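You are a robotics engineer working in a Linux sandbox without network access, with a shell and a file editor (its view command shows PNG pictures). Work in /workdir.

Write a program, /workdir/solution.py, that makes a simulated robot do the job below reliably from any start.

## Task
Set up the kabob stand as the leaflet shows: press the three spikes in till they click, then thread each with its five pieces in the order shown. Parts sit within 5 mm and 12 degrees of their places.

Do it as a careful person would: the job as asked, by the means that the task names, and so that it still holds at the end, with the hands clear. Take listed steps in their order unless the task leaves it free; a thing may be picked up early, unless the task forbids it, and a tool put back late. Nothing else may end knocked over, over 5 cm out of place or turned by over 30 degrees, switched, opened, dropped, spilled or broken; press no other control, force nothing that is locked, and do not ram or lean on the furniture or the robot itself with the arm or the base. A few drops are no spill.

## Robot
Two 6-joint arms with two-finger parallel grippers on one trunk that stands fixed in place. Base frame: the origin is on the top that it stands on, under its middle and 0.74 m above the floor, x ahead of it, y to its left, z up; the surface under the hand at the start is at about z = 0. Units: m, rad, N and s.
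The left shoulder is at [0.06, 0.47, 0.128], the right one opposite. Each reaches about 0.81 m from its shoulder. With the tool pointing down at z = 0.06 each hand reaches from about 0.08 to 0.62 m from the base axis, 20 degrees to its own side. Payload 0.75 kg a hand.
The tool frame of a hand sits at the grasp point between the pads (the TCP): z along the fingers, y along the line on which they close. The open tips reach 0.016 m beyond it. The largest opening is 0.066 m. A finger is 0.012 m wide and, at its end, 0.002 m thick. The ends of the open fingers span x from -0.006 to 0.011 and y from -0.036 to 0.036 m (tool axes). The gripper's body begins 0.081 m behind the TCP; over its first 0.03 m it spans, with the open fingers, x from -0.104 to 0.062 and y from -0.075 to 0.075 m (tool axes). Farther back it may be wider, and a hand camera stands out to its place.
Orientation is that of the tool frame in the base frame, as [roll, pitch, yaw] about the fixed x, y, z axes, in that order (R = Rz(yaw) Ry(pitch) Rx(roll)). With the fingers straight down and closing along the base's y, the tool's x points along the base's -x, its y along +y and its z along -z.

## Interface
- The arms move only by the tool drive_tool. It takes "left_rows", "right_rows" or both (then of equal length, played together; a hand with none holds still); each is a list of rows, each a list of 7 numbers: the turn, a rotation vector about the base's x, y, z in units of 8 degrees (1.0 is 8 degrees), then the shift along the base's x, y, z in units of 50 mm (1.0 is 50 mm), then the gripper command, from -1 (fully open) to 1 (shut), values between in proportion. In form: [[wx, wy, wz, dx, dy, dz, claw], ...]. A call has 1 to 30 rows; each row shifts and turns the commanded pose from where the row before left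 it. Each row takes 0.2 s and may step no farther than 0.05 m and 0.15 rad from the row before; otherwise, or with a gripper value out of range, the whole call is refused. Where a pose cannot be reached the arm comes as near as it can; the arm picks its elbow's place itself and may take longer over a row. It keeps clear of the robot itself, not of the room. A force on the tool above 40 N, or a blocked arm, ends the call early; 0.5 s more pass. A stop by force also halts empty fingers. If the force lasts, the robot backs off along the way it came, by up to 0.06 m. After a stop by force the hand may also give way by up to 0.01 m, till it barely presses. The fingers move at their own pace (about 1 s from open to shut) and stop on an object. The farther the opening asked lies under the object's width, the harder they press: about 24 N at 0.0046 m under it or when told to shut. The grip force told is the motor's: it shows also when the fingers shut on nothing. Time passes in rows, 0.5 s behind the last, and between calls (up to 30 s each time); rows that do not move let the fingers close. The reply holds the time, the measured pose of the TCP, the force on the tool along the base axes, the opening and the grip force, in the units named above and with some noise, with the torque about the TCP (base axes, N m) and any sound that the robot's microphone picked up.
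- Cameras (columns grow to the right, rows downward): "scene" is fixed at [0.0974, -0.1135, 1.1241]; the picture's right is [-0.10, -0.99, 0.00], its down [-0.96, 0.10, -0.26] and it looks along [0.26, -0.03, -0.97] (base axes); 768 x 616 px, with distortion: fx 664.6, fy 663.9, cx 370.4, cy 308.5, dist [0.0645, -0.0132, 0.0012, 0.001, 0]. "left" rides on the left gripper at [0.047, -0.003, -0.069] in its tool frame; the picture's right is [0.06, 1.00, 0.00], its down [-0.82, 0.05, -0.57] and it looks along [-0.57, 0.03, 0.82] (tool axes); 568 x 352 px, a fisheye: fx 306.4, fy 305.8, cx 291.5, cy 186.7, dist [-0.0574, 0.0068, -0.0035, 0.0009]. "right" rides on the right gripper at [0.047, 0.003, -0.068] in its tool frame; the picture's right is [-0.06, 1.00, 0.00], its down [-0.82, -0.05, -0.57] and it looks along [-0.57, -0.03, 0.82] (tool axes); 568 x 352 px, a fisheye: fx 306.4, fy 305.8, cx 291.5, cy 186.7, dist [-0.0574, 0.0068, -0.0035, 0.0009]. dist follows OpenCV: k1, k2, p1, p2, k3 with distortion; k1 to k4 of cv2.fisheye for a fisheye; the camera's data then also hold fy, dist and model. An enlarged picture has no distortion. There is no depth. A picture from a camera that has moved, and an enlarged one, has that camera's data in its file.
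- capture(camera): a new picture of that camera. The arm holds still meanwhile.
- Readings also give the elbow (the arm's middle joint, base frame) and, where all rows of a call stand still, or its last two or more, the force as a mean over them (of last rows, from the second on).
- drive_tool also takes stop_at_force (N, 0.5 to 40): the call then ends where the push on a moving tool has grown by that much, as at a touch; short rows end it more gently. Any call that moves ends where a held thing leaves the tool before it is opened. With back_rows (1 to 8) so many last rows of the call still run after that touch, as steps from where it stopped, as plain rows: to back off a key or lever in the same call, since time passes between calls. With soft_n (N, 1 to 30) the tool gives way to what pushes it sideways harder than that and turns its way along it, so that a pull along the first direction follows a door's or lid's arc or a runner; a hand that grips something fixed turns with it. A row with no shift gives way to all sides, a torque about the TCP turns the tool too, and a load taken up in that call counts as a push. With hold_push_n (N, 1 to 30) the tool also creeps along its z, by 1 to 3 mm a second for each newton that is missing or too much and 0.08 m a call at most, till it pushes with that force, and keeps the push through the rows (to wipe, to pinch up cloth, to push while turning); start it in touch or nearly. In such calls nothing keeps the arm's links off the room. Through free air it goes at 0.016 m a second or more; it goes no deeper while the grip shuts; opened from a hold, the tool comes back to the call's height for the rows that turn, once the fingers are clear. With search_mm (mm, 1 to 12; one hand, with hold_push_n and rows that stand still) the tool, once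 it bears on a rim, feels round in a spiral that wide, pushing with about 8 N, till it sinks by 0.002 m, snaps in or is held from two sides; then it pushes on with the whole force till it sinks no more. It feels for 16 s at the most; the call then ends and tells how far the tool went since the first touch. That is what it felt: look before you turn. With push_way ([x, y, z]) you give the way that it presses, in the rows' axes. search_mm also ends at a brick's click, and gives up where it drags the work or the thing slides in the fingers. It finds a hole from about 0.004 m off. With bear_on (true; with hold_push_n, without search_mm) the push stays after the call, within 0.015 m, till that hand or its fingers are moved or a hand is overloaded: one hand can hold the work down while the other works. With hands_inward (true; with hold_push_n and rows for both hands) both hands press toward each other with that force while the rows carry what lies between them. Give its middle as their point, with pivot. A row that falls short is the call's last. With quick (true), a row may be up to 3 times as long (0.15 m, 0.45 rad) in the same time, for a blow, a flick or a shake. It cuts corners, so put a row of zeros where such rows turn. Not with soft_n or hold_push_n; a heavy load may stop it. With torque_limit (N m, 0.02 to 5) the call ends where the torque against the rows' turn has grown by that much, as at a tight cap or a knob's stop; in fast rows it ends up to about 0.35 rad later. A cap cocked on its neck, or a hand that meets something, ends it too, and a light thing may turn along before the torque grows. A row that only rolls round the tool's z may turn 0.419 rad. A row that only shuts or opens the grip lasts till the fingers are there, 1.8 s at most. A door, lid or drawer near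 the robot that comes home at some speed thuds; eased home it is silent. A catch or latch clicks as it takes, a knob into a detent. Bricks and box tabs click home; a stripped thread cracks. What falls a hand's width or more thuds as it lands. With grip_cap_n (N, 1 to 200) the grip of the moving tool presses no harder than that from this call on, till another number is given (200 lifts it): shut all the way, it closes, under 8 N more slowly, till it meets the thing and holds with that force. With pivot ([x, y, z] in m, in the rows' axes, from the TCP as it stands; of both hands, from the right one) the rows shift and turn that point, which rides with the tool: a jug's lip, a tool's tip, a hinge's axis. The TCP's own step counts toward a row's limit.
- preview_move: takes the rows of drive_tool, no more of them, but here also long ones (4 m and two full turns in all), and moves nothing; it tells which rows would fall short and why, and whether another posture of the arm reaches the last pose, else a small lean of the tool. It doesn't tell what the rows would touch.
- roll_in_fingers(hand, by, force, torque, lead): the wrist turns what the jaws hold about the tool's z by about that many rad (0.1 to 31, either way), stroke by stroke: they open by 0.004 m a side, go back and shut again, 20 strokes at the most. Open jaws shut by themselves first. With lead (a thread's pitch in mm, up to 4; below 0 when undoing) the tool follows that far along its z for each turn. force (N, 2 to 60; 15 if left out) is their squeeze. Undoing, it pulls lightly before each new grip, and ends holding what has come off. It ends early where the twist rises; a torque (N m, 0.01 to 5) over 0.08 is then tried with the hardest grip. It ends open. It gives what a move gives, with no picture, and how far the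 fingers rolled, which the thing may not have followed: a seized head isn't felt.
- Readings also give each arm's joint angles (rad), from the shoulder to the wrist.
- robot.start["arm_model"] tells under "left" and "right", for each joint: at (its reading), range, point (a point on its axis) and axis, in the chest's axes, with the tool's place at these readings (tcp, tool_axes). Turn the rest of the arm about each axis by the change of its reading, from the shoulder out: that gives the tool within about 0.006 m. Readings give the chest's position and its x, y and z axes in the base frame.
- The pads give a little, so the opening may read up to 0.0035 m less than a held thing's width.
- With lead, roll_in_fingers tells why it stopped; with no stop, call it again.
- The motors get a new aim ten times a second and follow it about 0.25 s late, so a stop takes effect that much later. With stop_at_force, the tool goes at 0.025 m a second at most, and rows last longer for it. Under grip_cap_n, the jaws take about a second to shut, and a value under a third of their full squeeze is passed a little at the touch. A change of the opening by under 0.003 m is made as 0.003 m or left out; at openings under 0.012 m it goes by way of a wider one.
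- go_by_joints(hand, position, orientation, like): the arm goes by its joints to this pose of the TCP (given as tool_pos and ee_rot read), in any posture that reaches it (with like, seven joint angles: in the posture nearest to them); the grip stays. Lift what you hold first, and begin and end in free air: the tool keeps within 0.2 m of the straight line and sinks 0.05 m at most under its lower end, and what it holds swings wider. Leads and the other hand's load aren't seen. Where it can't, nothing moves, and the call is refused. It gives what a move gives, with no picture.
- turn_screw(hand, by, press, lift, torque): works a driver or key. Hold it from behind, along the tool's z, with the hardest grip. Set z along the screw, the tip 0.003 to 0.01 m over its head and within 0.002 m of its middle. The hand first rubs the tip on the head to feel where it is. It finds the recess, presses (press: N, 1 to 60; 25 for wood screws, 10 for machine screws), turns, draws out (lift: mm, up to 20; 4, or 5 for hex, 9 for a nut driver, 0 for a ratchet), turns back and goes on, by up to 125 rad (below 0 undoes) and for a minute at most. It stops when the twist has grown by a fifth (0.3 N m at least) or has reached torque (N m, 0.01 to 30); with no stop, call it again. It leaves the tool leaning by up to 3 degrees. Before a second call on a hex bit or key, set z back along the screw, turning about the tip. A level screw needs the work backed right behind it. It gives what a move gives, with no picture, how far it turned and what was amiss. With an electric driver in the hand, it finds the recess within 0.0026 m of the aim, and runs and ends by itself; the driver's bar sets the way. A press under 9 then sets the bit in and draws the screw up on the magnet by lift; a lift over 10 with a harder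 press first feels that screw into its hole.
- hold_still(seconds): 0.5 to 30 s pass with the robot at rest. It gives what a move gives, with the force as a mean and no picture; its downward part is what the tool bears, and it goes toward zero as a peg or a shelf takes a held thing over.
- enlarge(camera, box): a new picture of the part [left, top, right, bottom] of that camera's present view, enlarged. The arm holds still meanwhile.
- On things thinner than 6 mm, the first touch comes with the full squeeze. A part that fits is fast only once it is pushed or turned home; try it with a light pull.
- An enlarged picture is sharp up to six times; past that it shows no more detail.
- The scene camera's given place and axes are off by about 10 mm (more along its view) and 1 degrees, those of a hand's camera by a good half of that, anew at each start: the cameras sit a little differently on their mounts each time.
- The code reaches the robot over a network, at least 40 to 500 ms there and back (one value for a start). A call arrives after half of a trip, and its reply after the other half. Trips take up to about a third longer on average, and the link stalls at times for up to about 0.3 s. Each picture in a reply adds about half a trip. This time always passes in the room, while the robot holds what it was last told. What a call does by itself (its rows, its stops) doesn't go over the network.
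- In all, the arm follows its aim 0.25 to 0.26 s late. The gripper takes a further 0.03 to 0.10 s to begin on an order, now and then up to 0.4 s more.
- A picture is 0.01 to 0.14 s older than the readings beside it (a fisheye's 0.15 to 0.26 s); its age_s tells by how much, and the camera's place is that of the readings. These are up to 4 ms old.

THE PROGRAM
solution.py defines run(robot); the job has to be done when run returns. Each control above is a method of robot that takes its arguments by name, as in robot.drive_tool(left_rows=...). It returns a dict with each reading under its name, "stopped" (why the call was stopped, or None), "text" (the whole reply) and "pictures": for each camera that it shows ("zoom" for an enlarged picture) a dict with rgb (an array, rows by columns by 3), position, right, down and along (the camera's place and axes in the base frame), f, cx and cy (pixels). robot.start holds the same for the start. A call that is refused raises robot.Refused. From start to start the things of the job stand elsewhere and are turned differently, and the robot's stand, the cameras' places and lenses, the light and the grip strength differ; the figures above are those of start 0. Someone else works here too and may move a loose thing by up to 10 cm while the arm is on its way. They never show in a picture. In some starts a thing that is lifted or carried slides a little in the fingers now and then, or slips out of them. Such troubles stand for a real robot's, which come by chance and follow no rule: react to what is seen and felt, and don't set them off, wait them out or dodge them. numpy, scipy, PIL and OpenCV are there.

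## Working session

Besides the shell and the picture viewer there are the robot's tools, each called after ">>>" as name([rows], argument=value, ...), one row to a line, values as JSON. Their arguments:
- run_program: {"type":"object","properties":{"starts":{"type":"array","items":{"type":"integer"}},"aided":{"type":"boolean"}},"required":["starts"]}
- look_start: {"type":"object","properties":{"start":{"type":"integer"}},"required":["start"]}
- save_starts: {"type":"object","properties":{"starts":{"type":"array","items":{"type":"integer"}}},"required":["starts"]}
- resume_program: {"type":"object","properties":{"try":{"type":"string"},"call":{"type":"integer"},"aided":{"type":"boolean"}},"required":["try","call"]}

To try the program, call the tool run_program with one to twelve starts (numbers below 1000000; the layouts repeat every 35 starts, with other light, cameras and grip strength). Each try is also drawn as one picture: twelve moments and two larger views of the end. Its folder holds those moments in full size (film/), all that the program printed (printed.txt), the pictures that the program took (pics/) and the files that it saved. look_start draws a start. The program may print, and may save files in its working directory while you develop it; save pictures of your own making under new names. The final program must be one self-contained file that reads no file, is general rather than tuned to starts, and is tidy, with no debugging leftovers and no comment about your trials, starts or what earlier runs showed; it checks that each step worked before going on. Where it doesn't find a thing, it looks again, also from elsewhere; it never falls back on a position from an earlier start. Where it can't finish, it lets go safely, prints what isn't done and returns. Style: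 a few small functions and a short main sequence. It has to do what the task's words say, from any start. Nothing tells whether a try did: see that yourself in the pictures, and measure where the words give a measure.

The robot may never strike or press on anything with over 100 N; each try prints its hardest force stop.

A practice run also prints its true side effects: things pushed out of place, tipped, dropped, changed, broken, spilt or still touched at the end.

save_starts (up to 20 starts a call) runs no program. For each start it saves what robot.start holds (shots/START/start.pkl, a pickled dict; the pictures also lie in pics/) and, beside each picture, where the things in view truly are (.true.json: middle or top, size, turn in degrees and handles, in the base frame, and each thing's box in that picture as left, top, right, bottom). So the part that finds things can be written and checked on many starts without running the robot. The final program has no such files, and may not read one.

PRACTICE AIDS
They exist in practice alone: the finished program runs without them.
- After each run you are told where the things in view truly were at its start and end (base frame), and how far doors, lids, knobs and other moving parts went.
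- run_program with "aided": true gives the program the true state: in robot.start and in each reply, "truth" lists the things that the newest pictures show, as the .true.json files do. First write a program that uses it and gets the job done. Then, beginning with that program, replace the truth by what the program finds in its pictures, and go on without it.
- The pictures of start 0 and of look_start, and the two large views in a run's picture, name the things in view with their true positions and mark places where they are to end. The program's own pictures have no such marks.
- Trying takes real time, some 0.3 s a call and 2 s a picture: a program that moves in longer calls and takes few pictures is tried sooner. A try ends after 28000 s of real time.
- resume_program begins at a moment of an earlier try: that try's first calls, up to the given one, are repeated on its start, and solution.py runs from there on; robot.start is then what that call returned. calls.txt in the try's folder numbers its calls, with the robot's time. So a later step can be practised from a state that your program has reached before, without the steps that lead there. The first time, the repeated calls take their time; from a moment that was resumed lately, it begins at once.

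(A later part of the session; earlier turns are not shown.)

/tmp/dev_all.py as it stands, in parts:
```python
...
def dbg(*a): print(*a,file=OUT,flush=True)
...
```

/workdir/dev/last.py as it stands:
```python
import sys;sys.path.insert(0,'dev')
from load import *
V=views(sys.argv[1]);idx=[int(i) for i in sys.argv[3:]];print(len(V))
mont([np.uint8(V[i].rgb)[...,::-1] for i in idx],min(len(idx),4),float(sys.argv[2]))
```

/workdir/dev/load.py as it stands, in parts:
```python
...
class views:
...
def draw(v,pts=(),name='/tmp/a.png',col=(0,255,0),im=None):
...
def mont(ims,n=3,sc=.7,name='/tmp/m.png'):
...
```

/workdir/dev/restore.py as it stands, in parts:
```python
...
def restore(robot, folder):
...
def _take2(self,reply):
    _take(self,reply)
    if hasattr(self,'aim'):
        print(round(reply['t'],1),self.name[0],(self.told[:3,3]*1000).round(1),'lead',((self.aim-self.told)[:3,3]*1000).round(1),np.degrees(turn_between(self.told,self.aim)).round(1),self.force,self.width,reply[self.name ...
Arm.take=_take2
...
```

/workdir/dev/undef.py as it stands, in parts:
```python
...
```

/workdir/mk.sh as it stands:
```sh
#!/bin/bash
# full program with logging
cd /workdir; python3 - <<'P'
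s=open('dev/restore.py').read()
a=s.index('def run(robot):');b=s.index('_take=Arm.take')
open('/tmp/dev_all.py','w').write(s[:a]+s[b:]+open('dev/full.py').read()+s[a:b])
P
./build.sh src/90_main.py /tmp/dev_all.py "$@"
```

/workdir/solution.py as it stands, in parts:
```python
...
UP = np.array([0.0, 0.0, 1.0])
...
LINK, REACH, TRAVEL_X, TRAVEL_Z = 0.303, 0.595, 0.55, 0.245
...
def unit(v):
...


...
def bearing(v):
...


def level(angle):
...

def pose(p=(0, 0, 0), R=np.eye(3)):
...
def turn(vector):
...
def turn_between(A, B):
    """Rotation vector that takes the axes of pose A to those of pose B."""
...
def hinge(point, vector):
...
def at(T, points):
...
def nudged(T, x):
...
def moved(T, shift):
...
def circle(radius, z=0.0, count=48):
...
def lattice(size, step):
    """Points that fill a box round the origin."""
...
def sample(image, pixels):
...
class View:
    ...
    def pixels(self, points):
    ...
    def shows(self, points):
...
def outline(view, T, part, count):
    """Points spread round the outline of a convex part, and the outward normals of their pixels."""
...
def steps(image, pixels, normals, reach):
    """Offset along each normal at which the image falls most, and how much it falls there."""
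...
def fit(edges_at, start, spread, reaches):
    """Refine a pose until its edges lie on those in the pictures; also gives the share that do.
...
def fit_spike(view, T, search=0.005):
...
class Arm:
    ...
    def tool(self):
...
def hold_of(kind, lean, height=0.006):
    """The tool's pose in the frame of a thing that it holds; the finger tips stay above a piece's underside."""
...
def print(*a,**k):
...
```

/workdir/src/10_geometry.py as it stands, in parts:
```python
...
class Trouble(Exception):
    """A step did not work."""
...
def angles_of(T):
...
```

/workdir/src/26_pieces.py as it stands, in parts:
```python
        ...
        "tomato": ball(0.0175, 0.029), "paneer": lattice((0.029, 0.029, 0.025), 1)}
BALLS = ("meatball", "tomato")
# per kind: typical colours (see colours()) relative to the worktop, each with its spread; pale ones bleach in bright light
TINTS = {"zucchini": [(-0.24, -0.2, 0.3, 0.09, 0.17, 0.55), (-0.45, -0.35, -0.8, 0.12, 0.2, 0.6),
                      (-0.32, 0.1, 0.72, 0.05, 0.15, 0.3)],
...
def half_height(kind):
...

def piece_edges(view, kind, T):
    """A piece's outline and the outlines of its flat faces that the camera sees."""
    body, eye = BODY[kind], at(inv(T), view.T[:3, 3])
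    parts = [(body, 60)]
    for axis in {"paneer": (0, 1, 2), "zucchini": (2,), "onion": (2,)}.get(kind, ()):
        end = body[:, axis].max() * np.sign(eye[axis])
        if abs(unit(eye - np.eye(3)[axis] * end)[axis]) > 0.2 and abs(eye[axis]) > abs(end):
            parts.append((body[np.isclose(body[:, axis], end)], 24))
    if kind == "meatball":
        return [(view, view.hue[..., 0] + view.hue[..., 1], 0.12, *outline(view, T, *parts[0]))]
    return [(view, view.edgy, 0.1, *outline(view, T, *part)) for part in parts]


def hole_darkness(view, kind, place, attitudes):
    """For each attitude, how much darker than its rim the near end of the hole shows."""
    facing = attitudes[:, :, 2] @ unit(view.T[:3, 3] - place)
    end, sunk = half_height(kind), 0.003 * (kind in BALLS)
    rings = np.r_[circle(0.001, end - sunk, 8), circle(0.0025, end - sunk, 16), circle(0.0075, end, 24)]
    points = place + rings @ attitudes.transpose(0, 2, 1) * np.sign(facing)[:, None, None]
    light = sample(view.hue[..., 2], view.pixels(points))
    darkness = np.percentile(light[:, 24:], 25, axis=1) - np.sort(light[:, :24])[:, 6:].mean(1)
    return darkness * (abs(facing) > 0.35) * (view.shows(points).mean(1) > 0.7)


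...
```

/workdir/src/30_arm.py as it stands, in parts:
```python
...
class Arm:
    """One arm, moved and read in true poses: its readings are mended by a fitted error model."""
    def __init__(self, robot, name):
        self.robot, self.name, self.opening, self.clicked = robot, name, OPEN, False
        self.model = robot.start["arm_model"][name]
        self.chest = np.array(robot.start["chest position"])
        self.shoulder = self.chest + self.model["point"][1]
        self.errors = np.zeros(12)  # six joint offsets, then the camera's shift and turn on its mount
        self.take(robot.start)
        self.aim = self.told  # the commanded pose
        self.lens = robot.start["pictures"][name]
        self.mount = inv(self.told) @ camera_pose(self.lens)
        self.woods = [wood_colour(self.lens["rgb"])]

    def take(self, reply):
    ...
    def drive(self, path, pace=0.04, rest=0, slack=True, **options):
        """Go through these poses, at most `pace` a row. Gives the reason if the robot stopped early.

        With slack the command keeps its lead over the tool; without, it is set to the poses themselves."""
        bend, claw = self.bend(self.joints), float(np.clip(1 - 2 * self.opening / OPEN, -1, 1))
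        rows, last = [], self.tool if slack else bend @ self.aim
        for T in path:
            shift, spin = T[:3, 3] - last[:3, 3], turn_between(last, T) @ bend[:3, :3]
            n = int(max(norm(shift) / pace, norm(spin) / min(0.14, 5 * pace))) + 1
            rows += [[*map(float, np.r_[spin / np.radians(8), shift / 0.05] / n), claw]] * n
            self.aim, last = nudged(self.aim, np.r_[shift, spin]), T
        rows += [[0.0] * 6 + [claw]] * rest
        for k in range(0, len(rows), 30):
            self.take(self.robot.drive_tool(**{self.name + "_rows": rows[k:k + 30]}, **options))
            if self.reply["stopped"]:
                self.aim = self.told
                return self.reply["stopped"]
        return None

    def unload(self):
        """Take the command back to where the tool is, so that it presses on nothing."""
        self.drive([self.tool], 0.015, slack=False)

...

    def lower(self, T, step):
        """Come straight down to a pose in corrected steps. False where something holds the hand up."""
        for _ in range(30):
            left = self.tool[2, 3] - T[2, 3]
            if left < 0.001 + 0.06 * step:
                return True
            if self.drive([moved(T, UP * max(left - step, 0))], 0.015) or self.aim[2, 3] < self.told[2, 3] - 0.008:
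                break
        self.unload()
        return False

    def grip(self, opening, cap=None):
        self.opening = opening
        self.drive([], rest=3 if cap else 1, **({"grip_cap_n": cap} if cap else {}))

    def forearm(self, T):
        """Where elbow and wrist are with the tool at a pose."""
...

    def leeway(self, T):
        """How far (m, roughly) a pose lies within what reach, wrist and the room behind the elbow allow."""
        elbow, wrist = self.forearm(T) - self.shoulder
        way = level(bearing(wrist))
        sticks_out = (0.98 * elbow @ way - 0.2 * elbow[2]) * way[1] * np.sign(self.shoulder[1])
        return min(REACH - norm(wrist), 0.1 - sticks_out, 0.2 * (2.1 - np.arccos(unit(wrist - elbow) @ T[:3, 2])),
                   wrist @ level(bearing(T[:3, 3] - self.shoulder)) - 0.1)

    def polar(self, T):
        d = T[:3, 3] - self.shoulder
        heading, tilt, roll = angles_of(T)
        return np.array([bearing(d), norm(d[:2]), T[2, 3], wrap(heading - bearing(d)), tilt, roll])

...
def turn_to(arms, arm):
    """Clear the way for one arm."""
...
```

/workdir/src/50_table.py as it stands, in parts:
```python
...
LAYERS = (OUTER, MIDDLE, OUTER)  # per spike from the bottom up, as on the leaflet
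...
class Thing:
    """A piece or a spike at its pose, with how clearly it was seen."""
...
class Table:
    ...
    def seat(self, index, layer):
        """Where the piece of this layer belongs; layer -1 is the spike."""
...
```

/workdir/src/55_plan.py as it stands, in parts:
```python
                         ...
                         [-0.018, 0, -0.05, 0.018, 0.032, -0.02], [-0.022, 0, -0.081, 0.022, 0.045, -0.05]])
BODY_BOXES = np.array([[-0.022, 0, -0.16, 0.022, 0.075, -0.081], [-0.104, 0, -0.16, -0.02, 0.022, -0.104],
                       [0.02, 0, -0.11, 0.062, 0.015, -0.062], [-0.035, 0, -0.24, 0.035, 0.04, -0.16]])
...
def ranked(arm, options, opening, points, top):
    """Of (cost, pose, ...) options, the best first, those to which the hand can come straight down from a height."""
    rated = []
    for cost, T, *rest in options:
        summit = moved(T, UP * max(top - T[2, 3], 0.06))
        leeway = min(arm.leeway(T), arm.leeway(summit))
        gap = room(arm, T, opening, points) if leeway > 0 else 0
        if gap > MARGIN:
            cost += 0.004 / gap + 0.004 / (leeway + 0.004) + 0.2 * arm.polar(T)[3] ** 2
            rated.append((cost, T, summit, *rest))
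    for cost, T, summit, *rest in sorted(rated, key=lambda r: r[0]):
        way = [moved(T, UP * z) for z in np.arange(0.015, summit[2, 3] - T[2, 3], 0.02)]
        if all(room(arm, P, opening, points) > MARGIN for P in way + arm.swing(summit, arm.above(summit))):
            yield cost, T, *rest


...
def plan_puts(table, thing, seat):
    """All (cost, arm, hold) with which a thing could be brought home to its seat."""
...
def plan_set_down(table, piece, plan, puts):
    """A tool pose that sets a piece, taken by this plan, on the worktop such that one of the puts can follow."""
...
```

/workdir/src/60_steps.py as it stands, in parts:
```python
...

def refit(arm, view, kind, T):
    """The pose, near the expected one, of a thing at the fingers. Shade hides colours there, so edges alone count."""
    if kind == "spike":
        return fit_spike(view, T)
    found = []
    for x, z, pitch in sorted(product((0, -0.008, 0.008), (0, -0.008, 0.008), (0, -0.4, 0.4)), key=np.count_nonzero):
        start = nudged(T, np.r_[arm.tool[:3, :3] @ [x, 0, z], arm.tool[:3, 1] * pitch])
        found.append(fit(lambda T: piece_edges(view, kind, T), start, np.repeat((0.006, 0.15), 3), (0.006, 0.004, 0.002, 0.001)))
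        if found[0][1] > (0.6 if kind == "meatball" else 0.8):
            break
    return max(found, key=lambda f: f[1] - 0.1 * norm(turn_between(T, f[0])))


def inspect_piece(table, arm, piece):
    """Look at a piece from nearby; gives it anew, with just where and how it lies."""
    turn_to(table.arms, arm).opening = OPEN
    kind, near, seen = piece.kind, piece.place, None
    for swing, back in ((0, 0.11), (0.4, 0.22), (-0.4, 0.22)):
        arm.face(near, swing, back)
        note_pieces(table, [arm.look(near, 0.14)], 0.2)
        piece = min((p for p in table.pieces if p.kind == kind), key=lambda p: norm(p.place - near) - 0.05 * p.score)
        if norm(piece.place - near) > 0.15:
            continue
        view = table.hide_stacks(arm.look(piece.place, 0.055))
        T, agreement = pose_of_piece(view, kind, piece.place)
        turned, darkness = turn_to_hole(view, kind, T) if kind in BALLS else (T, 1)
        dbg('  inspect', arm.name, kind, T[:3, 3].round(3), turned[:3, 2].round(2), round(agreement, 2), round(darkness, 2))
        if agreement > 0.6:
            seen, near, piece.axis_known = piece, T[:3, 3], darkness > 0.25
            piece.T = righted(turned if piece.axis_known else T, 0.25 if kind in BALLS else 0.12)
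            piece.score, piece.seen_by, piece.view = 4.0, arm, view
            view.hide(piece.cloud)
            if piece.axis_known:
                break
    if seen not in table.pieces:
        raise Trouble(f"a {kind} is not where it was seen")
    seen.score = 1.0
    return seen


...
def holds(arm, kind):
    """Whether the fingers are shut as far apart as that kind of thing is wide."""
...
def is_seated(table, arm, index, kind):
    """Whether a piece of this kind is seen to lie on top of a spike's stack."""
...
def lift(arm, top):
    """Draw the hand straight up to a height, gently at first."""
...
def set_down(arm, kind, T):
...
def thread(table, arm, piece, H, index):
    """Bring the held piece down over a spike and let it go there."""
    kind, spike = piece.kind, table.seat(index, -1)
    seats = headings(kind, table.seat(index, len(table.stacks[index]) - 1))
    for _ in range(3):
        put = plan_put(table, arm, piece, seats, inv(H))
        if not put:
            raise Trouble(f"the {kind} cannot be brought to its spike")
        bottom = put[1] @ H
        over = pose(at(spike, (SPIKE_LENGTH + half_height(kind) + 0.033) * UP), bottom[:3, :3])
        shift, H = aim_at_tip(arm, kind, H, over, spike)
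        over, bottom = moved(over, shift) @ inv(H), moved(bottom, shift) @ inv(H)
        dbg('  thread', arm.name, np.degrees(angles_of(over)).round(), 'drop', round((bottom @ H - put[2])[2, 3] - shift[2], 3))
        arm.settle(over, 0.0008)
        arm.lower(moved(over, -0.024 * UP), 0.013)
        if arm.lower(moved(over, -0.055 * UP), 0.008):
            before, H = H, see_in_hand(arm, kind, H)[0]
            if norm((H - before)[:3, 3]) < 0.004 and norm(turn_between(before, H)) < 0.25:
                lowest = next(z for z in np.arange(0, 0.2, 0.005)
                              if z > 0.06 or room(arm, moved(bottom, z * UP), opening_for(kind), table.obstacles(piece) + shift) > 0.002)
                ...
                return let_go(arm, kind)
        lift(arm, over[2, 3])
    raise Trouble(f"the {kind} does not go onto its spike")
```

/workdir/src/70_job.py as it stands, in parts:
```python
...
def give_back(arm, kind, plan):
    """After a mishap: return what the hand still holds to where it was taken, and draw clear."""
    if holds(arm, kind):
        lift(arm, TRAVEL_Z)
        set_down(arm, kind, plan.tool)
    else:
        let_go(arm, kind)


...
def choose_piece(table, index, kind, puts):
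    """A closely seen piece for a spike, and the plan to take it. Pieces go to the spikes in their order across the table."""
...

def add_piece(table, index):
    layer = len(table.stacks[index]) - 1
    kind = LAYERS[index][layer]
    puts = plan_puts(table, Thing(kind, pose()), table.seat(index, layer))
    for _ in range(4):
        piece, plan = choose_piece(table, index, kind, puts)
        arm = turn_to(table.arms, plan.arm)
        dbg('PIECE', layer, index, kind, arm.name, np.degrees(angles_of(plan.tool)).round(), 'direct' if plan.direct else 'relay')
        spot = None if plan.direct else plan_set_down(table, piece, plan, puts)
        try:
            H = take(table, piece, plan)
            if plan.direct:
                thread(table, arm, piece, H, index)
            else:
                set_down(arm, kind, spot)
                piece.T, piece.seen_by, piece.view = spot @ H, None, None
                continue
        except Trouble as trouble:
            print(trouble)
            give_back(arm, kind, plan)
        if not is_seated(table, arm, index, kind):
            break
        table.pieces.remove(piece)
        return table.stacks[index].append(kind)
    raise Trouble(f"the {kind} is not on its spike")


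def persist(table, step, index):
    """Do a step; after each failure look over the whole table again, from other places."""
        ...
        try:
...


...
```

```bash
cd /workdir && python3 - <<'P'
import re
def sub(f,a,b,n=1):
    s=open(f).read(); assert s.count(a)>=1,(f,a); open(f,'w').write(s.replace(a,b) if n==0 else s.replace(a,b,n))
f='src/26_pieces.py'
sub(f,'''def piece_edges(view, kind, T):''','''def piece_edges(view, kind, T, squash=np.eye(3)):''')
sub(f,'''*outline(view, T, *parts[0]))]''','''*outline(view, T, body @ T[:3, :3].T @ squash @ T[:3, :3], 60))]''')
sub(f,'''def hole_darkness(view, kind, place, attitudes):
    """For each attitude, how much darker than its rim the near end of the hole shows."""
    facing = attitudes[:, :, 2] @ unit(view.T[:3, 3] - place)
    end, sunk = half_height(kind), 0.003 * (kind in BALLS)
    rings = np.r_[circle(0.001, end - sunk, 8), circle(0.0025, end - sunk, 16), circle(0.0075, end, 24)]
    points = place + rings @ attitudes.transpose(0, 2, 1) * np.sign(facing)[:, None, None]
    light = sample(view.hue[..., 2], view.pixels(points))
''','''def hole_darkness(view, kind, place, attitudes, squash=np.eye(3)):
    """For each attitude, how much darker than its rim the near end of the hole shows in green light."""
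    facing = attitudes[:, :, 2] @ unit(view.T[:3, 3] - place)
    rings = np.r_[circle(0.001, 0, 8), circle(0.0025, 0, 16), circle(0.0075, 0, 24)] + half_height(kind) * UP
    rings = rings - np.outer(facing ** 2, np.arange(48) < 24)[..., None] * 0.003 * (kind in BALLS) * UP
    points = place + rings @ attitudes.transpose(0, 2, 1) @ squash * np.sign(facing)[:, None, None]
    light = sample(view.hue, view.pixels(points)) @ [-1 / 3, -1 / 3, 1]
''')
f='src/60_steps.py'
s=open(f).read();a=s.index('def refit(');b=s.index('def inspect_piece')
s=s[:a]+'''def refit(arm, view, kind, T):
    """The pose, near the expected one, of a thing at the fingers. Shade hides colours there, so edges alone count."""
    if kind == "spike":
        return fit_spike(view, T)
    R, ball, found = arm.tool[:3, :3], kind in BALLS, []
    squash = R @ np.diag(SQUASH if kind == "meatball" and arm.opening == 0 else [1, 1, 1]) @ R.T
    for x, z, pitch in sorted(product((0, -0.008, 0.008), (0, -0.008, 0.008), (0, -0.4, 0.4)[:3 - 2 * ball]), key=np.count_nonzero):
        found.append(fit(lambda T: piece_edges(view, kind, T, squash), nudged(T, np.r_[R @ [x, 0, z], R[:, 1] * pitch]),
                         np.repeat((0.005, 0.01 if ball else 0.15), 3), (0.006, 0.004, 0.002, 0.001)))
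        if found[-1][1] > 0.85:
            break
    P, agreement = max(found, key=lambda f: f[1] - 0.1 * norm(turn_between(T, f[0])) - 15 * norm((T - f[0])[:3, 3]))
    return follow_hole(view, kind, P, R, squash) if ball else P, agreement


def follow_hole(view, kind, T, R, squash):
    """A ball's outline does not tell its lie: turn it, chiefly about the line between the pads, to where its hole shows."""
    turns = lattice((0.4, 1.6, 0), 0.04)
    attitudes = np.array([turn(vector) @ T[:3, :3] for vector in turns @ inv(np.c_[np.cross(R[:, 1], T[:3, 2]), R[:, 1], T[:3, 2]])])
    darkness = hole_darkness(view, kind, T[:3, 3], attitudes, squash) - 0.2 * norm(turns, axis=1)
    return pose(T[:3, 3], attitudes[darkness.argmax()]) if darkness.max() > 0.25 else T


'''+s[b:]
s=s.replace("turns @ inv(np.c_[np.cross(R[:, 1], T[:3, 2]), R[:, 1], T[:3, 2]])","turns[:, :2] @ [np.cross(R[:, 1], T[:3, 2]), R[:, 1]]")
open(f,'w').write(s)
sub('src/26_pieces.py','''BALLS = ("meatball", "tomato")
''','''BALLS = ("meatball", "tomato")
SQUASH = (1.055, 0.87, 1.055)  # a meatball's shape in the grip, along the tool's axes
''')
P
./mk.sh; cat > dev/ball2.py <<'P'
import sys;sys.path.insert(0,'dev')
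from load import *
import solution as S
from solution import *
np.set_printoptions(suppress=True,precision=2,linewidth=200)
V=views('026_start5');ims=[]
for i,lean in ((146,.7),(147,.7),(149,.7),(152,.7),(177,.52),(179,.52),(180,.52),(183,.52)):
    v=V[i];H=inv(hold_of('meatball',lean));v.opening=0
    T,a=refit(v,v,'meatball',v.tool@H);x=inv(v.tool)@T;R=v.tool[:3,:3];sq=R@np.diag(SQUASH)@R.T
    print(i,round(float(a),2),(x-H)[:3,3]*1000,np.degrees(turn_between(H,x)),hole_darkness(v,'meatball',T[:3,3],T[None,:3,:3],sq))
    im=draw(v,at(T,piece_edges(v,'meatball',T,sq)[0][3]),None)
    im=draw(v,at(T,circle(.0035,.0168,20)),None,(255,255,0),im)
    c=np.int32(v.pixels(T[:3,3]));ims.append(np.uint8(np.clip(im[c[1]-150:c[1]+150,c[0]-140:c[0]+140]*1.5,0,255)))
mont(ims,8,.6)
P
python3 dev/ball2.py; cat build.sh
```

```text
146 0.65 [-2.89 -1.94 -2.49] [-0.    0.    0.01] [-0.]
147 0.77 [-3.42 -1.63  1.22] [ 0.    0.01 -0.  ] [0.]
149 0.88 [-2.68 -1.87 -0.78] [  3.5  -13.75  -2.95] [0.47]
152 0.77 [-5.39 -0.48 -0.81] [ -1.76 -25.21   1.48] [0.92]
177 0.82 [-1.69  0.73  0.99] [-3.98 -2.29  2.28] [0.67]
179 0.88 [-1.71  1.43  0.56] [-3.98 -4.58  2.29] [0.45]
180 0.83 [ 9.93  1.18 -2.97] [  1.98 -34.38  -1.14] [0.48]
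183 0.84 [ 9.62  0.75 -5.94] [ -0.   -36.67   0.  ] [0.77]
#!/bin/bash
# build.sh [extra files]: concatenates src/NN_*.py and extras into solution.py
cd /workdir; cat src/[0-8][0-9]_*.py "$@" > solution.py; python3 -m py_compile solution.py
```

View /tmp/m.png

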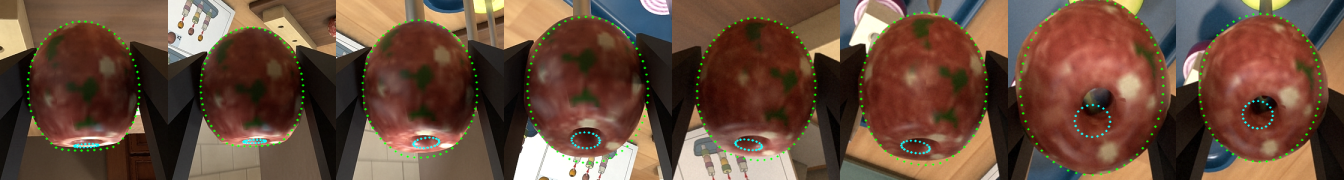

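```bash
cd /workdir && cat > dev/ed.py <<'P'
def sub(f,a,b,n=1):
    f='/workdir/src/'+f;s=open(f).read(); assert s.count(a)>=1,(f,a); open(f,'w').write(s.replace(a,b) if n==0 else s.replace(a,b,n))
def between(f,a,b,new):
    f='/workdir/src/'+f;s=open(f).read();i=s.index(a);j=s.index(b,i) if b else len(s);open(f,'w').write(s[:i]+new+s[j:])
P
python3 - <<'P'
import sys;sys.path.insert(0,'dev')
from ed import *
f='30_arm.py'
sub(f,'''        self.take(robot.start)
        self.aim = self.told  # the commanded pose
''','''        self.failed = []  # tool poses at which a step went wrong
        self.take(robot.start)
        self.aim = self.told  # the commanded pose
''')
sub(f,'''            if self.reply["stopped"]:
                self.aim = self.told
                return self.reply["stopped"]
        return None
''','''            if self.reply["stopped"]:
                break
        behind = norm((self.aim - self.told)[:3, 3]) > 0.07 or norm(turn_between(self.told, self.aim)) > 0.2
        reason = self.reply["stopped"] or behind and "it cannot follow"
        if reason:
            self.aim = self.told
        return reason
''')
between(f,'    def lower(','    def grip(','''    def lower(self, T, step):
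        """Come straight down to a pose in corrected steps. False where something holds the hand up."""
        for _ in range(30):
            height = self.tool[2, 3]
            left = height - T[2, 3]
            if left < 0.001 + 0.06 * min(step, 0.025):
                return True
            down = min(step, left, max(0.7 * left, 0.4 * step))
            if self.drive([moved(T, UP * (left - down))], 0.015) or (self.aim - self.told)[2, 3] < -0.025:
                break
            if self.force[2] > (6 if height - self.tool[2, 3] < 0.5 * down else 10):
                break
        self.unload()
        return False

''')
between(f,'    def leeway(','    def polar(','''    def leeway(self, T):
        """How far (m, roughly) a pose lies within what reach, wrist joints and the room behind the elbow allow."""
        elbow, wrist = self.forearm(T) - self.shoulder
        way, along = level(bearing(wrist)), unit(wrist - elbow)
        sticks_out = (0.98 * elbow @ way - 0.2 * elbow[2]) * way[1] * np.sign(self.shoulder[1])
        x, y, z = along @ T[:3, :3]
        bend, roll = np.arccos(np.clip(z, -1, 1)), abs(np.arctan2(y, -x))
        return min(REACH - norm(wrist), 0.1 - sticks_out, 0.2 * (2.1 - bend), 0.2 * max(2.7 - roll, 0.3 - bend),
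                   wrist @ level(bearing(T[:3, 3] - self.shoulder)) - 0.1)

''')
f='55_plan.py'
sub(f,"[[-0.022, 0, -0.16, 0.022, 0.075, -0.081]","[[-0.04, 0, -0.16, 0.022, 0.075, -0.081]")
sub(f,'''            rated.append((cost, T, summit, *rest))''','''            cost += 2 * sum(norm((T - F)[:3, 3]) < 0.02 and norm(turn_between(T, F)) < 0.3 for F in arm.failed)
            rated.append((cost, T, summit, *rest))''')
f='60_steps.py'
sub(f,"norm(turn_between(before, H)) < 0.25","norm(turn_between(before, H)) < 0.45")
P
./mk.sh; cat > /tmp/t.py <<'P'
import sys;sys.path.insert(0,'dev');sys.path.insert(0,'.')
import pickle
from solution import *
np.set_printoptions(suppress=True,precision=2,linewidth=200)
class Rb: start=pickle.load(open('shots/5/start.pkl','rb'))
arm=Arm(Rb,'left');rng=np.random.default_rng(0)
m=arm.model
for _ in range(4):
    q=np.array([rng.uniform(0,1.3),rng.uniform(-.3,.5),0,rng.uniform(1.3,2.3),rng.uniform(-1.5,1.5),rng.uniform(.2,1.5),rng.uniform(-3,3)])
    T=np.eye(4)
    for j in (0,1,3,4,5,6): T=T@hinge(arm.chest+m['point'][j],np.array(m['axis'][j])*(q[j]-m['at'][j]))
    T=T@pose(arm.chest+m['tcp'],np.array(m['tool_axes']).T)
    e,w=arm.forearm(T)-arm.shoulder;x,y,z=unit(w-e)@T[:3,:3]
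    print(q[4:],np.arccos(z),np.arctan2(y,-x))
P
python3 /tmp/t.py; cat dev/plan1.py
```

```text
[-1.45  1.26  2.48] 1.2592972170178998 -2.4712252575400098
[ 1.31  1.26 -2.98] 1.2645156389653838 2.972728230887655
[-0.97  1.32  0.25] 1.329126986710189 -0.2391442138674903
[-1.13  1.07  0.88] 1.0741660359846201 -0.8787714715679302
import sys;sys.path.insert(0,'dev')
from eval1 import *
import types
np.set_printoptions(precision=3)
def setup(r):
    log=pickle.load(open(f'runs/{r}/log.pkl','rb'))
    robot=types.SimpleNamespace(start=log['start'])
    arms=Arm(robot,'left'),Arm(robot,'right')
    table=Table(arms,log['pan']);V=[v for v in views(r) if v.extra['tag']=='survey']
    t=time.time();ok=note_fixtures(table,V);t1=time.time();note_pieces(table,V);t2=time.time();table.spots=bare_spots(V)
    print(r,ok,np.array([s.place[:2] for s in table.spikes]).ravel(),len(table.pieces),len(table.spots),round(t1-t,1),round(t2-t1,1),'pan',table.pan)
    tr=[t for t in log['seen'].values() if 'drip' not in t['name'] and 'spike' not in t['name']]
    for p in table.pieces:
        t=min(tr,key=lambda t:norm(p.place-t['centre']))
        if norm(p.place-t['centre'])>.015 or p.kind not in t['name']: print('  off',p.kind,p.place,t['name'],t['centre'])
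        p.T=pose(t['centre'],turn(UP*np.radians(t['yaw']))@turn([np.radians(t['tilt']),0,0]))
    return table
def sim(table):
    out=[];t0=time.time()
    for index in range(3):
        seat=table.seat(index,-1)
        puts=plan_puts(table,table.spikes[0],seat)
        plans=[(plan_direct(table,s,puts),s) for s in table.spikes];plans=[p for p in plans if p[0]]
        if plans:
            (c,arm,G,P),s=min(plans,key=lambda p:p[0][0]);out.append(f"S{arm.name[0]}{np.degrees(angles_of(G)[1]):.0f}/{(G[2,3]-s.place[2])*1000:.0f}")
        else: s=table.spikes[0];out.append('S-RELAY'+str(set(p[1].name for p in puts)))
        table.spikes.remove(s);table.stacks[index].append('spike')
    for layer in range(5):
        for index in range(3):
            kind=LAYERS[index][layer]
            need=[i for i in range(3) if kind not in table.stacks[i]]
            have=sorted([p for p in table.pieces if p.kind==kind],key=lambda p:p.place[1])
            if have:
                p=have[min(need.index(index),len(have)-1)]
                puts=plan_puts(table,p,table.seat(index,layer));pl=plan_direct(table,p,puts)
                if pl:
                    put=plan_put(table,pl[1],p,headings(kind,table.seat(index,layer)),inv(pl[3])@pl[2])
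                    out.append(f"{pl[1].name[0]}{np.degrees(angles_of(pl[2])[1]):.0f}/{((put[1]@inv(pl[2])@pl[3])[2,3]-put[2][2,3])*1000:.0f}" if put else 'PUTFAIL')
                else:
                    pl=plan_relay(table,p,puts,table.arms)
                    out.append(f"[{pl[1].name[0]}{np.degrees(angles_of(pl[2])[1]):.0f}]" if pl else f"FAIL({kind},{p.place},{len(puts)})")
                table.pieces.remove(p)
            table.stacks[index].append(kind)
    print('  ',' '.join(out),round(time.time()-t0))
if __name__=='__main__':
    from multiprocessing import Pool
    def job(r): sim(setup(r))
    for r in RUNS: job(r)
```

```bash
cd /workdir && python3 - <<'P'
import sys;sys.path.insert(0,'dev')
from ed import *
between('70_job.py','def add_piece(','def persist(','''def add_piece(table, index):
    layer = len(table.stacks[index]) - 1
    kind = LAYERS[index][layer]
    puts = plan_puts(table, Thing(kind, pose()), table.seat(index, layer))
    for _ in range(5):
        piece, plan = choose_piece(table, index, kind, puts)
        arm, H = turn_to(table.arms, plan.arm), None
        dbg('PIECE', layer, index, kind, arm.name, np.degrees(angles_of(plan.tool)).round(), 'direct' if plan.direct else 'relay', arm.reply['t'])
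        spot = None if plan.direct else plan_set_down(table, piece, plan, puts)
        try:
            H = take(table, piece, plan)
            if plan.direct:
                thread(table, arm, piece, H, index)
            else:
                set_down(arm, kind, spot)
                piece.T = spot @ H
        except Trouble as trouble:
            print(trouble)
            give_back(arm, kind, plan)
        piece.seen_by = piece.view = None
        if plan.direct and H is not None and is_seated(table, arm, index, kind):
            table.pieces.remove(piece)
            return table.stacks[index].append(kind)
    raise Trouble(f"the {kind} is not on its spike")


''')
sub('70_job.py','''    if holds(arm, kind):
        lift''','''    arm.failed.append(plan.tool)
    if holds(arm, kind):
        lift''')
sub('60_steps.py','''        lift(arm, over[2, 3])
    raise''','''        arm.failed.append(put[1])
        lift(arm, over[2, 3])
    raise''')
s=open('dev/restore.py').read()
s=s.replace("self.force,self.width,reply[","self.force,self.width,reply[self.name+'_grip_force'],reply[")
open('dev/restore.py','w').write(s)
P
./mk.sh; python3 dev/undef.py; nproc
```

```text
undefined {}
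unused ['st', 'restore_table']
2
```

>>> run_program(starts=[5,21,29,18])

```text
start 5: the program ran to its end; ended at 2636 s after 2016 calls; force stops 0; side effects: none; picture: runs/027_start5/film.png
truly, at the start (base frame, m): iron drip pan middle [0.314, -0.066, 0.013], turned -92.0 degrees; zucchini wheel middle [0.438, -0.313, 0.014], turned -97.0 degrees; beef meatball middle [0.398, 0.107, 0.016], turned 75.0 degrees; red onion wheel middle [0.149, -0.114, 0.009], turned 50.0 degrees; paneer cube middle [0.537, 0.245, 0.013], turned 61.0 degrees; yellow tomato middle [0.444, -0.54, 0.015], turned -176.0 degrees; red onion wheel middle [0.34, -0.385, 0.013], turned -88.0 degrees; paneer cube middle [0.206, 0.196, 0.025], turned 60.0 degrees; yellow tomato middle [0.608, -0.414, 0.015], turned 148.0 degrees; zucchini wheel middle [0.441, -0.151, 0.01], turned -82.0 degrees; beef meatball middle [0.37, 0.245, 0.028], turned -88.0 degrees; zucchini wheel middle [0.257, -0.35, 0.014], turned -72.0 degrees; beef meatball middle [0.129, 0.338, 0.017], turned 29.0 degrees; red onion wheel middle [0.286, -0.456, 0.013], turned -50.0 degrees; paneer cube middle [0.338, 0.314, 0.025], turned 91.0 degrees; yellow tomato middle [0.182, -0.236, 0.015], turned 96.0 degrees
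truly, at the end (base frame, m): iron drip pan middle [0.313, -0.065, 0.013], turned -92.0 degrees; zucchini wheel middle [0.312, -0.066, 0.11], turned -90.0 degrees; beef meatball middle [0.311, -0.145, 0.065], turned -10.0 degrees; red onion wheel middle [0.316, 0.015, 0.09], turned 54.0 degrees; paneer cube middle [0.313, -0.065, 0.058], turned -93.0 degrees; yellow tomato middle [0.31, -0.146, 0.138], turned -57.0 degrees; red onion wheel middle [0.313, -0.065, 0.038], turned -116.0 degrees; paneer cube middle [0.31, -0.146, 0.111], turned 177.0 degrees; yellow tomato middle [0.313, -0.066, 0.085], turned 175.0 degrees; zucchini wheel middle [0.316, 0.014, 0.039], turned -174.0 degrees; beef meatball middle [0.317, 0.014, 0.065], turned -125.0 degrees; zucchini wheel middle [0.31, -0.145, 0.039], turned -93.0 degrees; beef meatball middle [0.314, -0.065, 0.136], turned -49.0 degrees; red onion wheel middle [0.31, -0.145, 0.09], turned -31.0 degrees; paneer cube middle [0.316, 0.014, 0.111], turned 176.0 degrees; yellow tomato middle [0.316, 0.015, 0.138], turned 41.0 degrees
the meatball has moved
a meatball is not where it was seen; looking again
the paneer cannot be brought to its spike
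the left hand's way down is blocked
the left hand's way down is blocked
the left hand's way down is blocked
the left hand's way down is blocked
the left hand's way down is blocked
the meatball is not on its spike; looking again
the left hand's way down is blocked
the left hand's way down is blocked
the left hand's way down is blocked
the left hand's way down is blocked
the left hand's way down is blocked
the meatball is not on its spike; looking again
the left hand's way down is blocked
the left hand's way down is blocked
the left hand's way down is blocked
the left hand's way down is blocked
the left hand's way down is blocked
the meatball is not on its spike; looking again
the left hand's way down is blocked
the left hand's way down is blocked
the left hand's way down is blocked
the left hand's way down is blocked
the meatball is not on its spike; looking again
the paneer has left its place in the hand
a paneer is not where it was seen; looking again
done: three spikes clicked in, five pieces seen seated on each

start 21: the program ran to its end; ended at 2244 s after 1502 calls; force stops 0; side effects: none; picture: runs/027_start21/film.png
truly, at the start (base frame, m): iron drip pan middle [0.398, 0.144, 0.013], turned -92.0 degrees; zucchini wheel middle [0.488, -0.063, 0.014], turned -97.0 degrees; beef meatball middle [0.588, 0.582, 0.016], turned 156.0 degrees; red onion wheel middle [0.255, 0.039, 0.009], turned 58.0 degrees; paneer cube middle [0.494, 0.336, 0.013], turned 14.0 degrees; yellow tomato middle [0.417, -0.305, 0.015], turned 32.0 degrees; red onion wheel middle [0.39, -0.135, 0.013], turned -88.0 degrees; paneer cube middle [0.479, 0.666, 0.013], turned -74.0 degrees; yellow tomato middle [0.134, -0.237, 0.015], turned 32.0 degrees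; zucchini wheel middle [0.428, -0.045, 0.014], turned -101.0 degrees; beef meatball middle [0.42, 0.495, 0.028], turned -88.0 degrees; zucchini wheel middle [0.287, -0.226, 0.014], turned 128.0 degrees; beef meatball middle [0.257, 0.597, 0.028], turned -128.0 degrees; red onion wheel middle [0.671, -0.128, 0.009], turned 54.0 degrees; paneer cube middle [0.289, 0.658, 0.013], turned 118.0 degrees; yellow tomato middle [0.491, -0.121, 0.019], turned 75.0 degrees
truly, at the end (base frame, m): iron drip pan middle [0.397, 0.144, 0.013], turned -91.0 degrees; zucchini wheel middle [0.396, 0.145, 0.11], turned -70.0 degrees; beef meatball middle [0.588, 0.582, 0.016], turned 156.0 degrees; red onion wheel middle [0.395, 0.065, 0.09], turned 42.0 degrees; paneer cube middle [0.43, 0.09, 0.021], turned 133.0 degrees; yellow tomato middle [0.417, -0.305, 0.015], turned 32.0 degrees; red onion wheel middle [0.397, 0.145, 0.038], turned -34.0 degrees; paneer cube middle [0.395, 0.065, 0.111], turned 89.0 degrees; yellow tomato middle [0.396, 0.144, 0.086], turned 108.0 degrees; zucchini wheel middle [0.399, 0.225, 0.039], turned -124.0 degrees; beef meatball middle [0.396, 0.064, 0.065], turned -80.0 degrees; zucchini wheel middle [0.396, 0.065, 0.039], turned 126.0 degrees; beef meatball middle [0.398, 0.224, 0.065], turned 179.0 degrees; red onion wheel middle [0.4, 0.224, 0.09], turned 161.0 degrees; paneer cube middle [0.397, 0.145, 0.059], turned 89.0 degrees; yellow tomato middle [0.491, -0.124, 0.019], turned 74.0 degrees
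the fingers did not close on the zucchini
no onion is seen that can be taken; looking again
no onion is seen that can be taken; looking again
no onion is seen that can be taken; looking again
the fingers did not close on the onion
the onion has moved
the paneer has left its place in the hand
no paneer is seen that can be taken; looking again
no paneer is seen that can be taken; looking again
the fingers did not close on the paneer
the fingers did not close on the paneer
the fingers did not close on the paneer
the fingers did not close on the paneer
the fingers did not close on the paneer
the paneer is not on its spike; looking again
a paneer is not where it was seen; looking again
no paneer is seen that can be taken; looking again
stopped: a paneer is not where it was seen
not done at the right socket: tomato
not done at the middle socket: meatball
not done at the left socket: paneer, tomato

start 29: the program ran to its end; ended at 733 s after 545 calls; force stops 0; side effects: none; picture: runs/027_start29/film.png
truly, at the start (base frame, m): iron drip pan middle [0.376, -0.168, 0.013], turned -90.0 degrees; zucchini wheel middle [0.488, -0.413, 0.014], turned -97.0 degrees; beef meatball middle [0.219, 0.164, 0.028], turned -47.0 degrees; red onion wheel middle [0.314, -0.464, 0.013], turned 95.0 degrees; paneer cube middle [0.244, 0.024, 0.025], turned -124.0 degrees; yellow tomato middle [0.161, -0.313, 0.015], turned -138.0 degrees; red onion wheel middle [0.39, -0.485, 0.013], turned -88.0 degrees; paneer cube middle [0.337, -0.02, 0.015], turned 166.0 degrees; yellow tomato middle [0.439, -0.648, 0.015], turned 26.0 degrees; zucchini wheel middle [0.597, -0.399, 0.01], turned 104.0 degrees; beef meatball middle [0.379, 0.114, 0.028], turned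 -94.0 degrees; zucchini wheel middle [0.707, -0.429, 0.01], turned 161.0 degrees; beef meatball middle [0.492, 0.308, 0.016], turned 70.0 degrees; red onion wheel middle [0.475, -0.558, 0.013], turned -162.0 degrees; paneer cube middle [0.274, -0.152, 0.013], turned 100.0 degrees; yellow tomato middle [0.509, -0.618, 0.015], turned -88.0 degrees
truly, at the end (base frame, m): iron drip pan middle [0.374, -0.17, 0.013], turned -90.0 degrees; zucchini wheel middle [0.488, -0.413, 0.014], turned -97.0 degrees; beef meatball middle [0.213, 0.164, 0.028], turned -47.0 degrees; red onion wheel middle [0.314, -0.464, 0.013], turned 95.0 degrees; paneer cube middle [0.239, 0.024, 0.025], turned -123.0 degrees; yellow tomato middle [0.161, -0.313, 0.015], turned -138.0 degrees; red onion wheel middle [0.39, -0.485, 0.013], turned -88.0 degrees; paneer cube middle [0.337, -0.02, 0.015], turned 166.0 degrees; yellow tomato middle [0.439, -0.648, 0.015], turned 26.0 degrees; zucchini wheel middle [0.597, -0.399, 0.01], turned 104.0 degrees; beef meatball middle [0.373, 0.115, 0.028], turned -93.0 degrees; zucchini wheel middle [0.707, -0.429, 0.01], turned 161.0 degrees; beef meatball middle [0.492, 0.308, 0.016], turned 70.0 degrees; red onion wheel middle [0.475, -0.558, 0.013], turned -162.0 degrees; paneer cube middle [0.274, -0.152, 0.013], turned 100.0 degrees; yellow tomato middle [0.509, -0.618, 0.015], turned -88.0 degrees
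the socket is not where it was; looking again
the socket is not where it was; looking again
the spike has moved; looking again
the spike has moved; looking again
the spike has moved; looking again
stopped: the spike has moved
not done at the right socket: zucchini, meatball, onion, paneer, tomato
not done at the middle socket: onion, paneer, tomato, zucchini, meatball
not done at the left socket: spike, zucchini, meatball, onion, paneer, tomato

start 18: the program ran to its end; ended at 1291 s after 1188 calls; force stops 0; side effects: none; picture: runs/027_start18/film.png
truly, at the start (base frame, m): iron drip pan middle [0.306, 0.017, 0.013], turned -92.0 degrees; zucchini wheel middle [0.438, -0.213, 0.014], turned -97.0 degrees; beef meatball middle [0.548, 0.317, 0.016], turned -65.0 degrees; red onion wheel middle [0.348, -0.213, 0.013], turned -97.0 degrees; paneer cube middle [0.338, 0.227, 0.018], turned 121.0 degrees; yellow tomato middle [0.137, -0.061, 0.015], turned -29.0 degrees; red onion wheel middle [0.34, -0.285, 0.013], turned -88.0 degrees; paneer cube middle [0.543, 0.38, 0.013], turned 48.0 degrees; yellow tomato middle [0.105, -0.343, 0.015], turned 44.0 degrees; zucchini wheel middle [0.418, -0.319, 0.014], turned -103.0 degrees; beef meatball middle [0.335, 0.363, 0.028], turned -92.0 degrees; zucchini wheel middle [0.451, -0.11, 0.01], turned 92.0 degrees; beef meatball middle [0.459, 0.172, 0.016], turned -82.0 degrees; red onion wheel middle [0.223, -0.297, 0.013], turned 57.0 degrees; paneer cube middle [0.463, 0.119, 0.013], turned -11.0 degrees; yellow tomato middle [0.526, -0.3, 0.015], turned -72.0 degrees
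truly, at the end (base frame, m): iron drip pan middle [0.303, 0.022, 0.013], turned -92.0 degrees; zucchini wheel middle [0.304, 0.022, 0.11], turned -93.0 degrees; beef meatball middle [0.304, 0.022, 0.136], turned -155.0 degrees; red onion wheel middle [0.306, 0.101, 0.09], turned -90.0 degrees; paneer cube middle [0.303, 0.023, 0.058], turned 179.0 degrees; yellow tomato middle [0.306, 0.102, 0.138], turned -19.0 degrees; red onion wheel middle [0.303, 0.023, 0.038], turned -131.0 degrees; paneer cube middle [0.305, 0.102, 0.111], turned -3.0 degrees; yellow tomato middle [0.301, -0.058, 0.138], turned 11.0 degrees; zucchini wheel middle [0.302, -0.058, 0.039], turned -115.0 degrees; beef meatball middle [0.305, 0.102, 0.065], turned -42.0 degrees; zucchini wheel middle [0.305, 0.101, 0.039], turned -178.0 degrees; beef meatball middle [0.301, -0.057, 0.065], turned -118.0 degrees; red onion wheel middle [0.301, -0.058, 0.09], turned 57.0 degrees; paneer cube middle [0.302, -0.057, 0.111], turned -91.0 degrees; yellow tomato middle [0.303, 0.022, 0.085], turned -94.0 degrees
the zucchini has left its place in the hand
the meatball has moved
the fingers met something beside the onion
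the onion has left its place in the hand
done: three spikes clicked in, five pieces seen seated on each
```

```bash
cd /workdir; cat runs/027_start29/log.txt | cut -c1-150
```

```text
right 23 [ 0.4  0.  -0.4 -0.3  2.  -1.6] [2.7 0.6 5.9] [0.4 0.1 0.1] miss [0.18 0.33 0.55] [0.17 0.08 0.02 0.09] [ 0.3723 -0.1667  1.581 ]
left 24 [ 0.6  0.4 -0.1 -0.1 -1.1  0.3] [ 4.  -0.8  0.5] [ 0.5 -0.2 -0.1] miss [0.21 0.64 0.99] [0.04 0.11 0.27 0.16] [ 0.3743 -0.1707  1.578 ]
  inspect spike right [-0.0006  0.0014  0.0003] [-0.001  0.007  1.   ] 0.95
SPIKE 0 0 right [60. 46.  0.]
  pregrasp [-1.  -0.9  1.7] 0.9
  grip [-1.   0.2 -1.6] 0.0046 32.7
  in hand [-0.7 -1.2 -0.5] [ 0.3 -0.7 -0.3] 0.7 0.0043
  in hand [ 0.1 -0.  -0.6] [-0.1 -0.4  0.1] 0.66 0.0043
  socket [-3.5  1.6  3.6] 1.0
  pressed True [-4.1 -2.5 16.6] [ 0.3695 -0.2497  0.0485]
  inspect spike right [-0.0016  0.0017 -0.    ] [-0.017  0.017  1.   ] 0.73
SPIKE 1 1 right [50. 52.  0.]
  pregrasp [-1.7 -1.7  2. ] 0.93
  grip [-1.2 -0.5 -3.8] 0.0046 32.8
  in hand [-0.1 -1.  -1.1] [ 0.1 -0.1 -0.2] 0.56 0.0046
  in hand [ 0.4 -0.   0.1] [ 0.2 -0.4 -0.3] 0.64 0.0046
  socket [-7.5 -0.   2.1] 1.0
  pressed True [-11.  -10.   23.2] [ 0.3633 -0.1707  0.0468]
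  inspect spike left [-0.0001 -0.007   0.003 ] [0.017 0.006 1.   ] 0.89
SPIKE 2 2 left [-40.  46.  -0.]
  pregrasp [ 2.  -2.9 -3.3] 0.94
  grip [-0.   0.3 -0.9] 0.0046 32.7
  in hand [-0.6  0.8 -0.5] [ 0.5 -0.1 -0.5] 0.73 0.0043
  in hand [-0.2  0.2 -0.1] [ 0.3 -0.3 -0.3] 0.83 0.0046
  socket [-1.3 -1.1 -0.6] 0.56
>> the socket is not where it was; looking again
SPIKE 2 2 left [-20.  46.  -0.]
  pregrasp [-1.4  3.8 -0.8] 0.91
  grip [ 0.1 -0.3 -1.1] 0.0046 33.0
  in hand [-1.8  0.7 -1.6] [ 0.3 -0.4 -0.3] 0.6 0.0046
  in hand [ 0.1  0.2 -0.5] [ 0.1 -0.6 -0.1] 0.75 0.0046
  socket [-1.2 -1.4 -0.1] 0.59
>> the socket is not where it was; looking again
SPIKE 2 2 left [-60.  46.  -0.]
  pregrasp [-6.2 -1.1 -8.8] 0.37
>> the spike has moved; looking again
SPIKE 2 2 left [ 0. 46. -0.]
  pregrasp [-2.1  4.2 -1.7] 0.26
>> the spike has moved; looking again
SPIKE 2 2 left [-80.  46.  -0.]
  pregrasp [ 2.8 -1.6 -2.6] 0.35
>> the spike has moved; looking again
SPIKE 2 2 left [20. 46. -0.]
  pregrasp [ 2.4 -6.7 -2.9] 0.31
>> stopped: the spike has moved
>> not done at the right socket: zucchini, meatball, onion, paneer, tomato
>> not done at the middle socket: onion, paneer, tomato, zucchini, meatball
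>> not done at the left socket: spike, zucchini, meatball, onion, paneer, tomato
```

View /workdir/runs/027_start29/film.png

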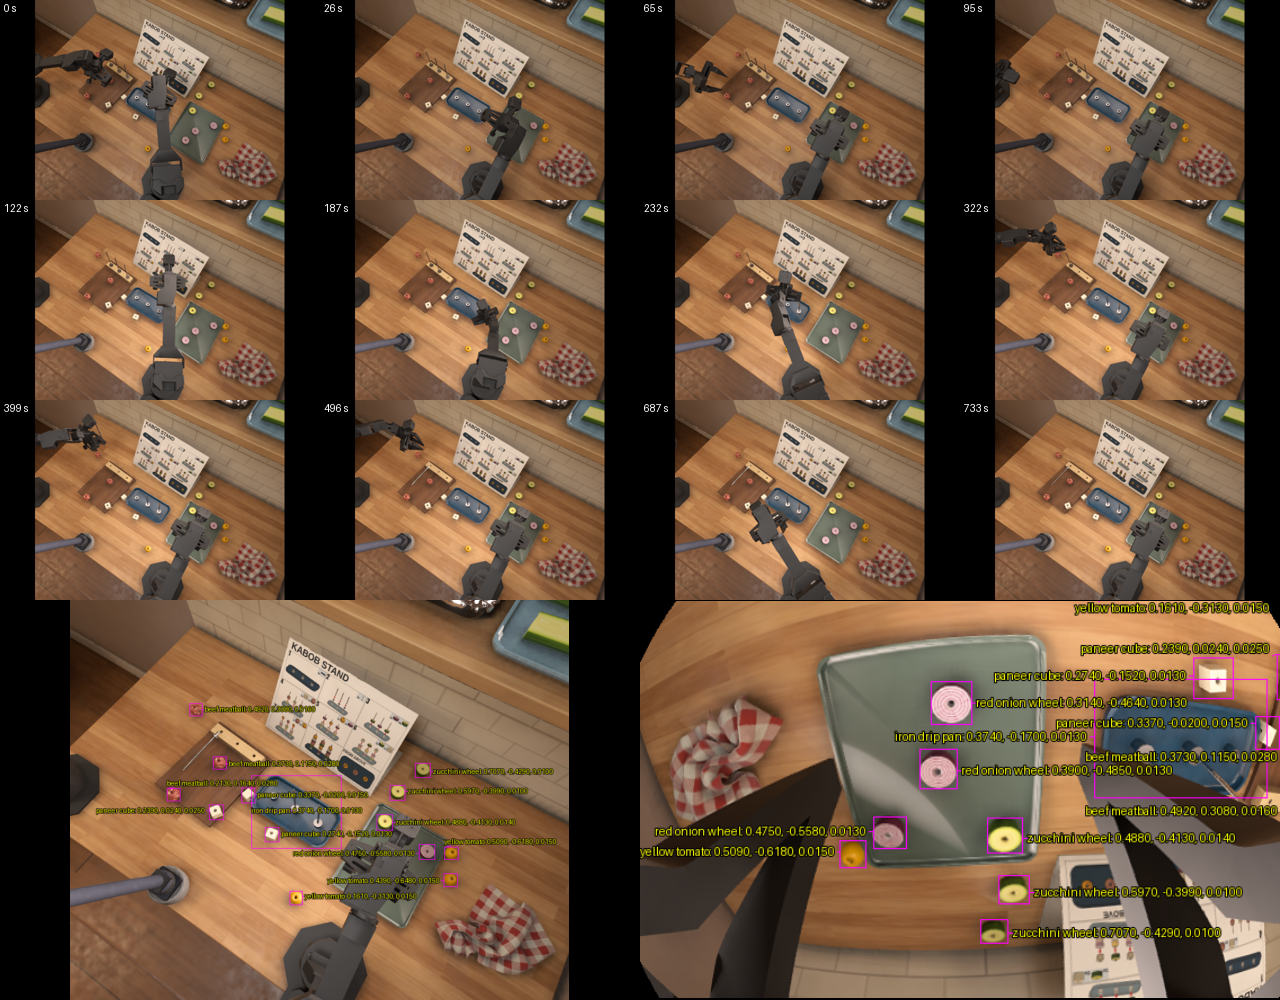

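```bash
cd /workdir && cat > dev/ls.py <<'P'
import sys,pickle
V=pickle.load(open(f'runs/{sys.argv[1]}/views.pkl','rb'))
for i,v in enumerate(V):
    if float(sys.argv[2])<v['t']<float(sys.argv[3]) and not 0.27<v['tool'][2,3]: print(i,v['arm'][0],round(v['t']),round(v['width']*1000),(v['tool'][:3,3]*1000).astype(int),end=' | ')
P
python3 dev/ls.py 027_start29 150 520
```

```text
49 r 158 24 [449  34  85] | 50 r 165 4 [451  33 124] | 51 r 178 4 [ 371 -253   79] | 52 r 202 66 [ 290 -146  245] | 53 r 213 24 [453 103  82] | 54 r 225 5 [452 101 124] | 55 r 239 5 [ 368 -170   77] | 56 l 263 66 [296 292 242] | 57 l 273 24 [466 171  86] | 58 l 284 4 [467 167 123] | 59 l 295 5 [370 -86  80] | 76 l 388 24 [464 166  85] | 77 l 397 5 [467 170 122] | 78 l 408 5 [369 -88  77] | 95 l 503 25 [466 174  82] | 
```

```bash
cd /workdir && python3 dev/last.py 027_start29 0.55 51 55 59 78 76 95
```

```text
147
```

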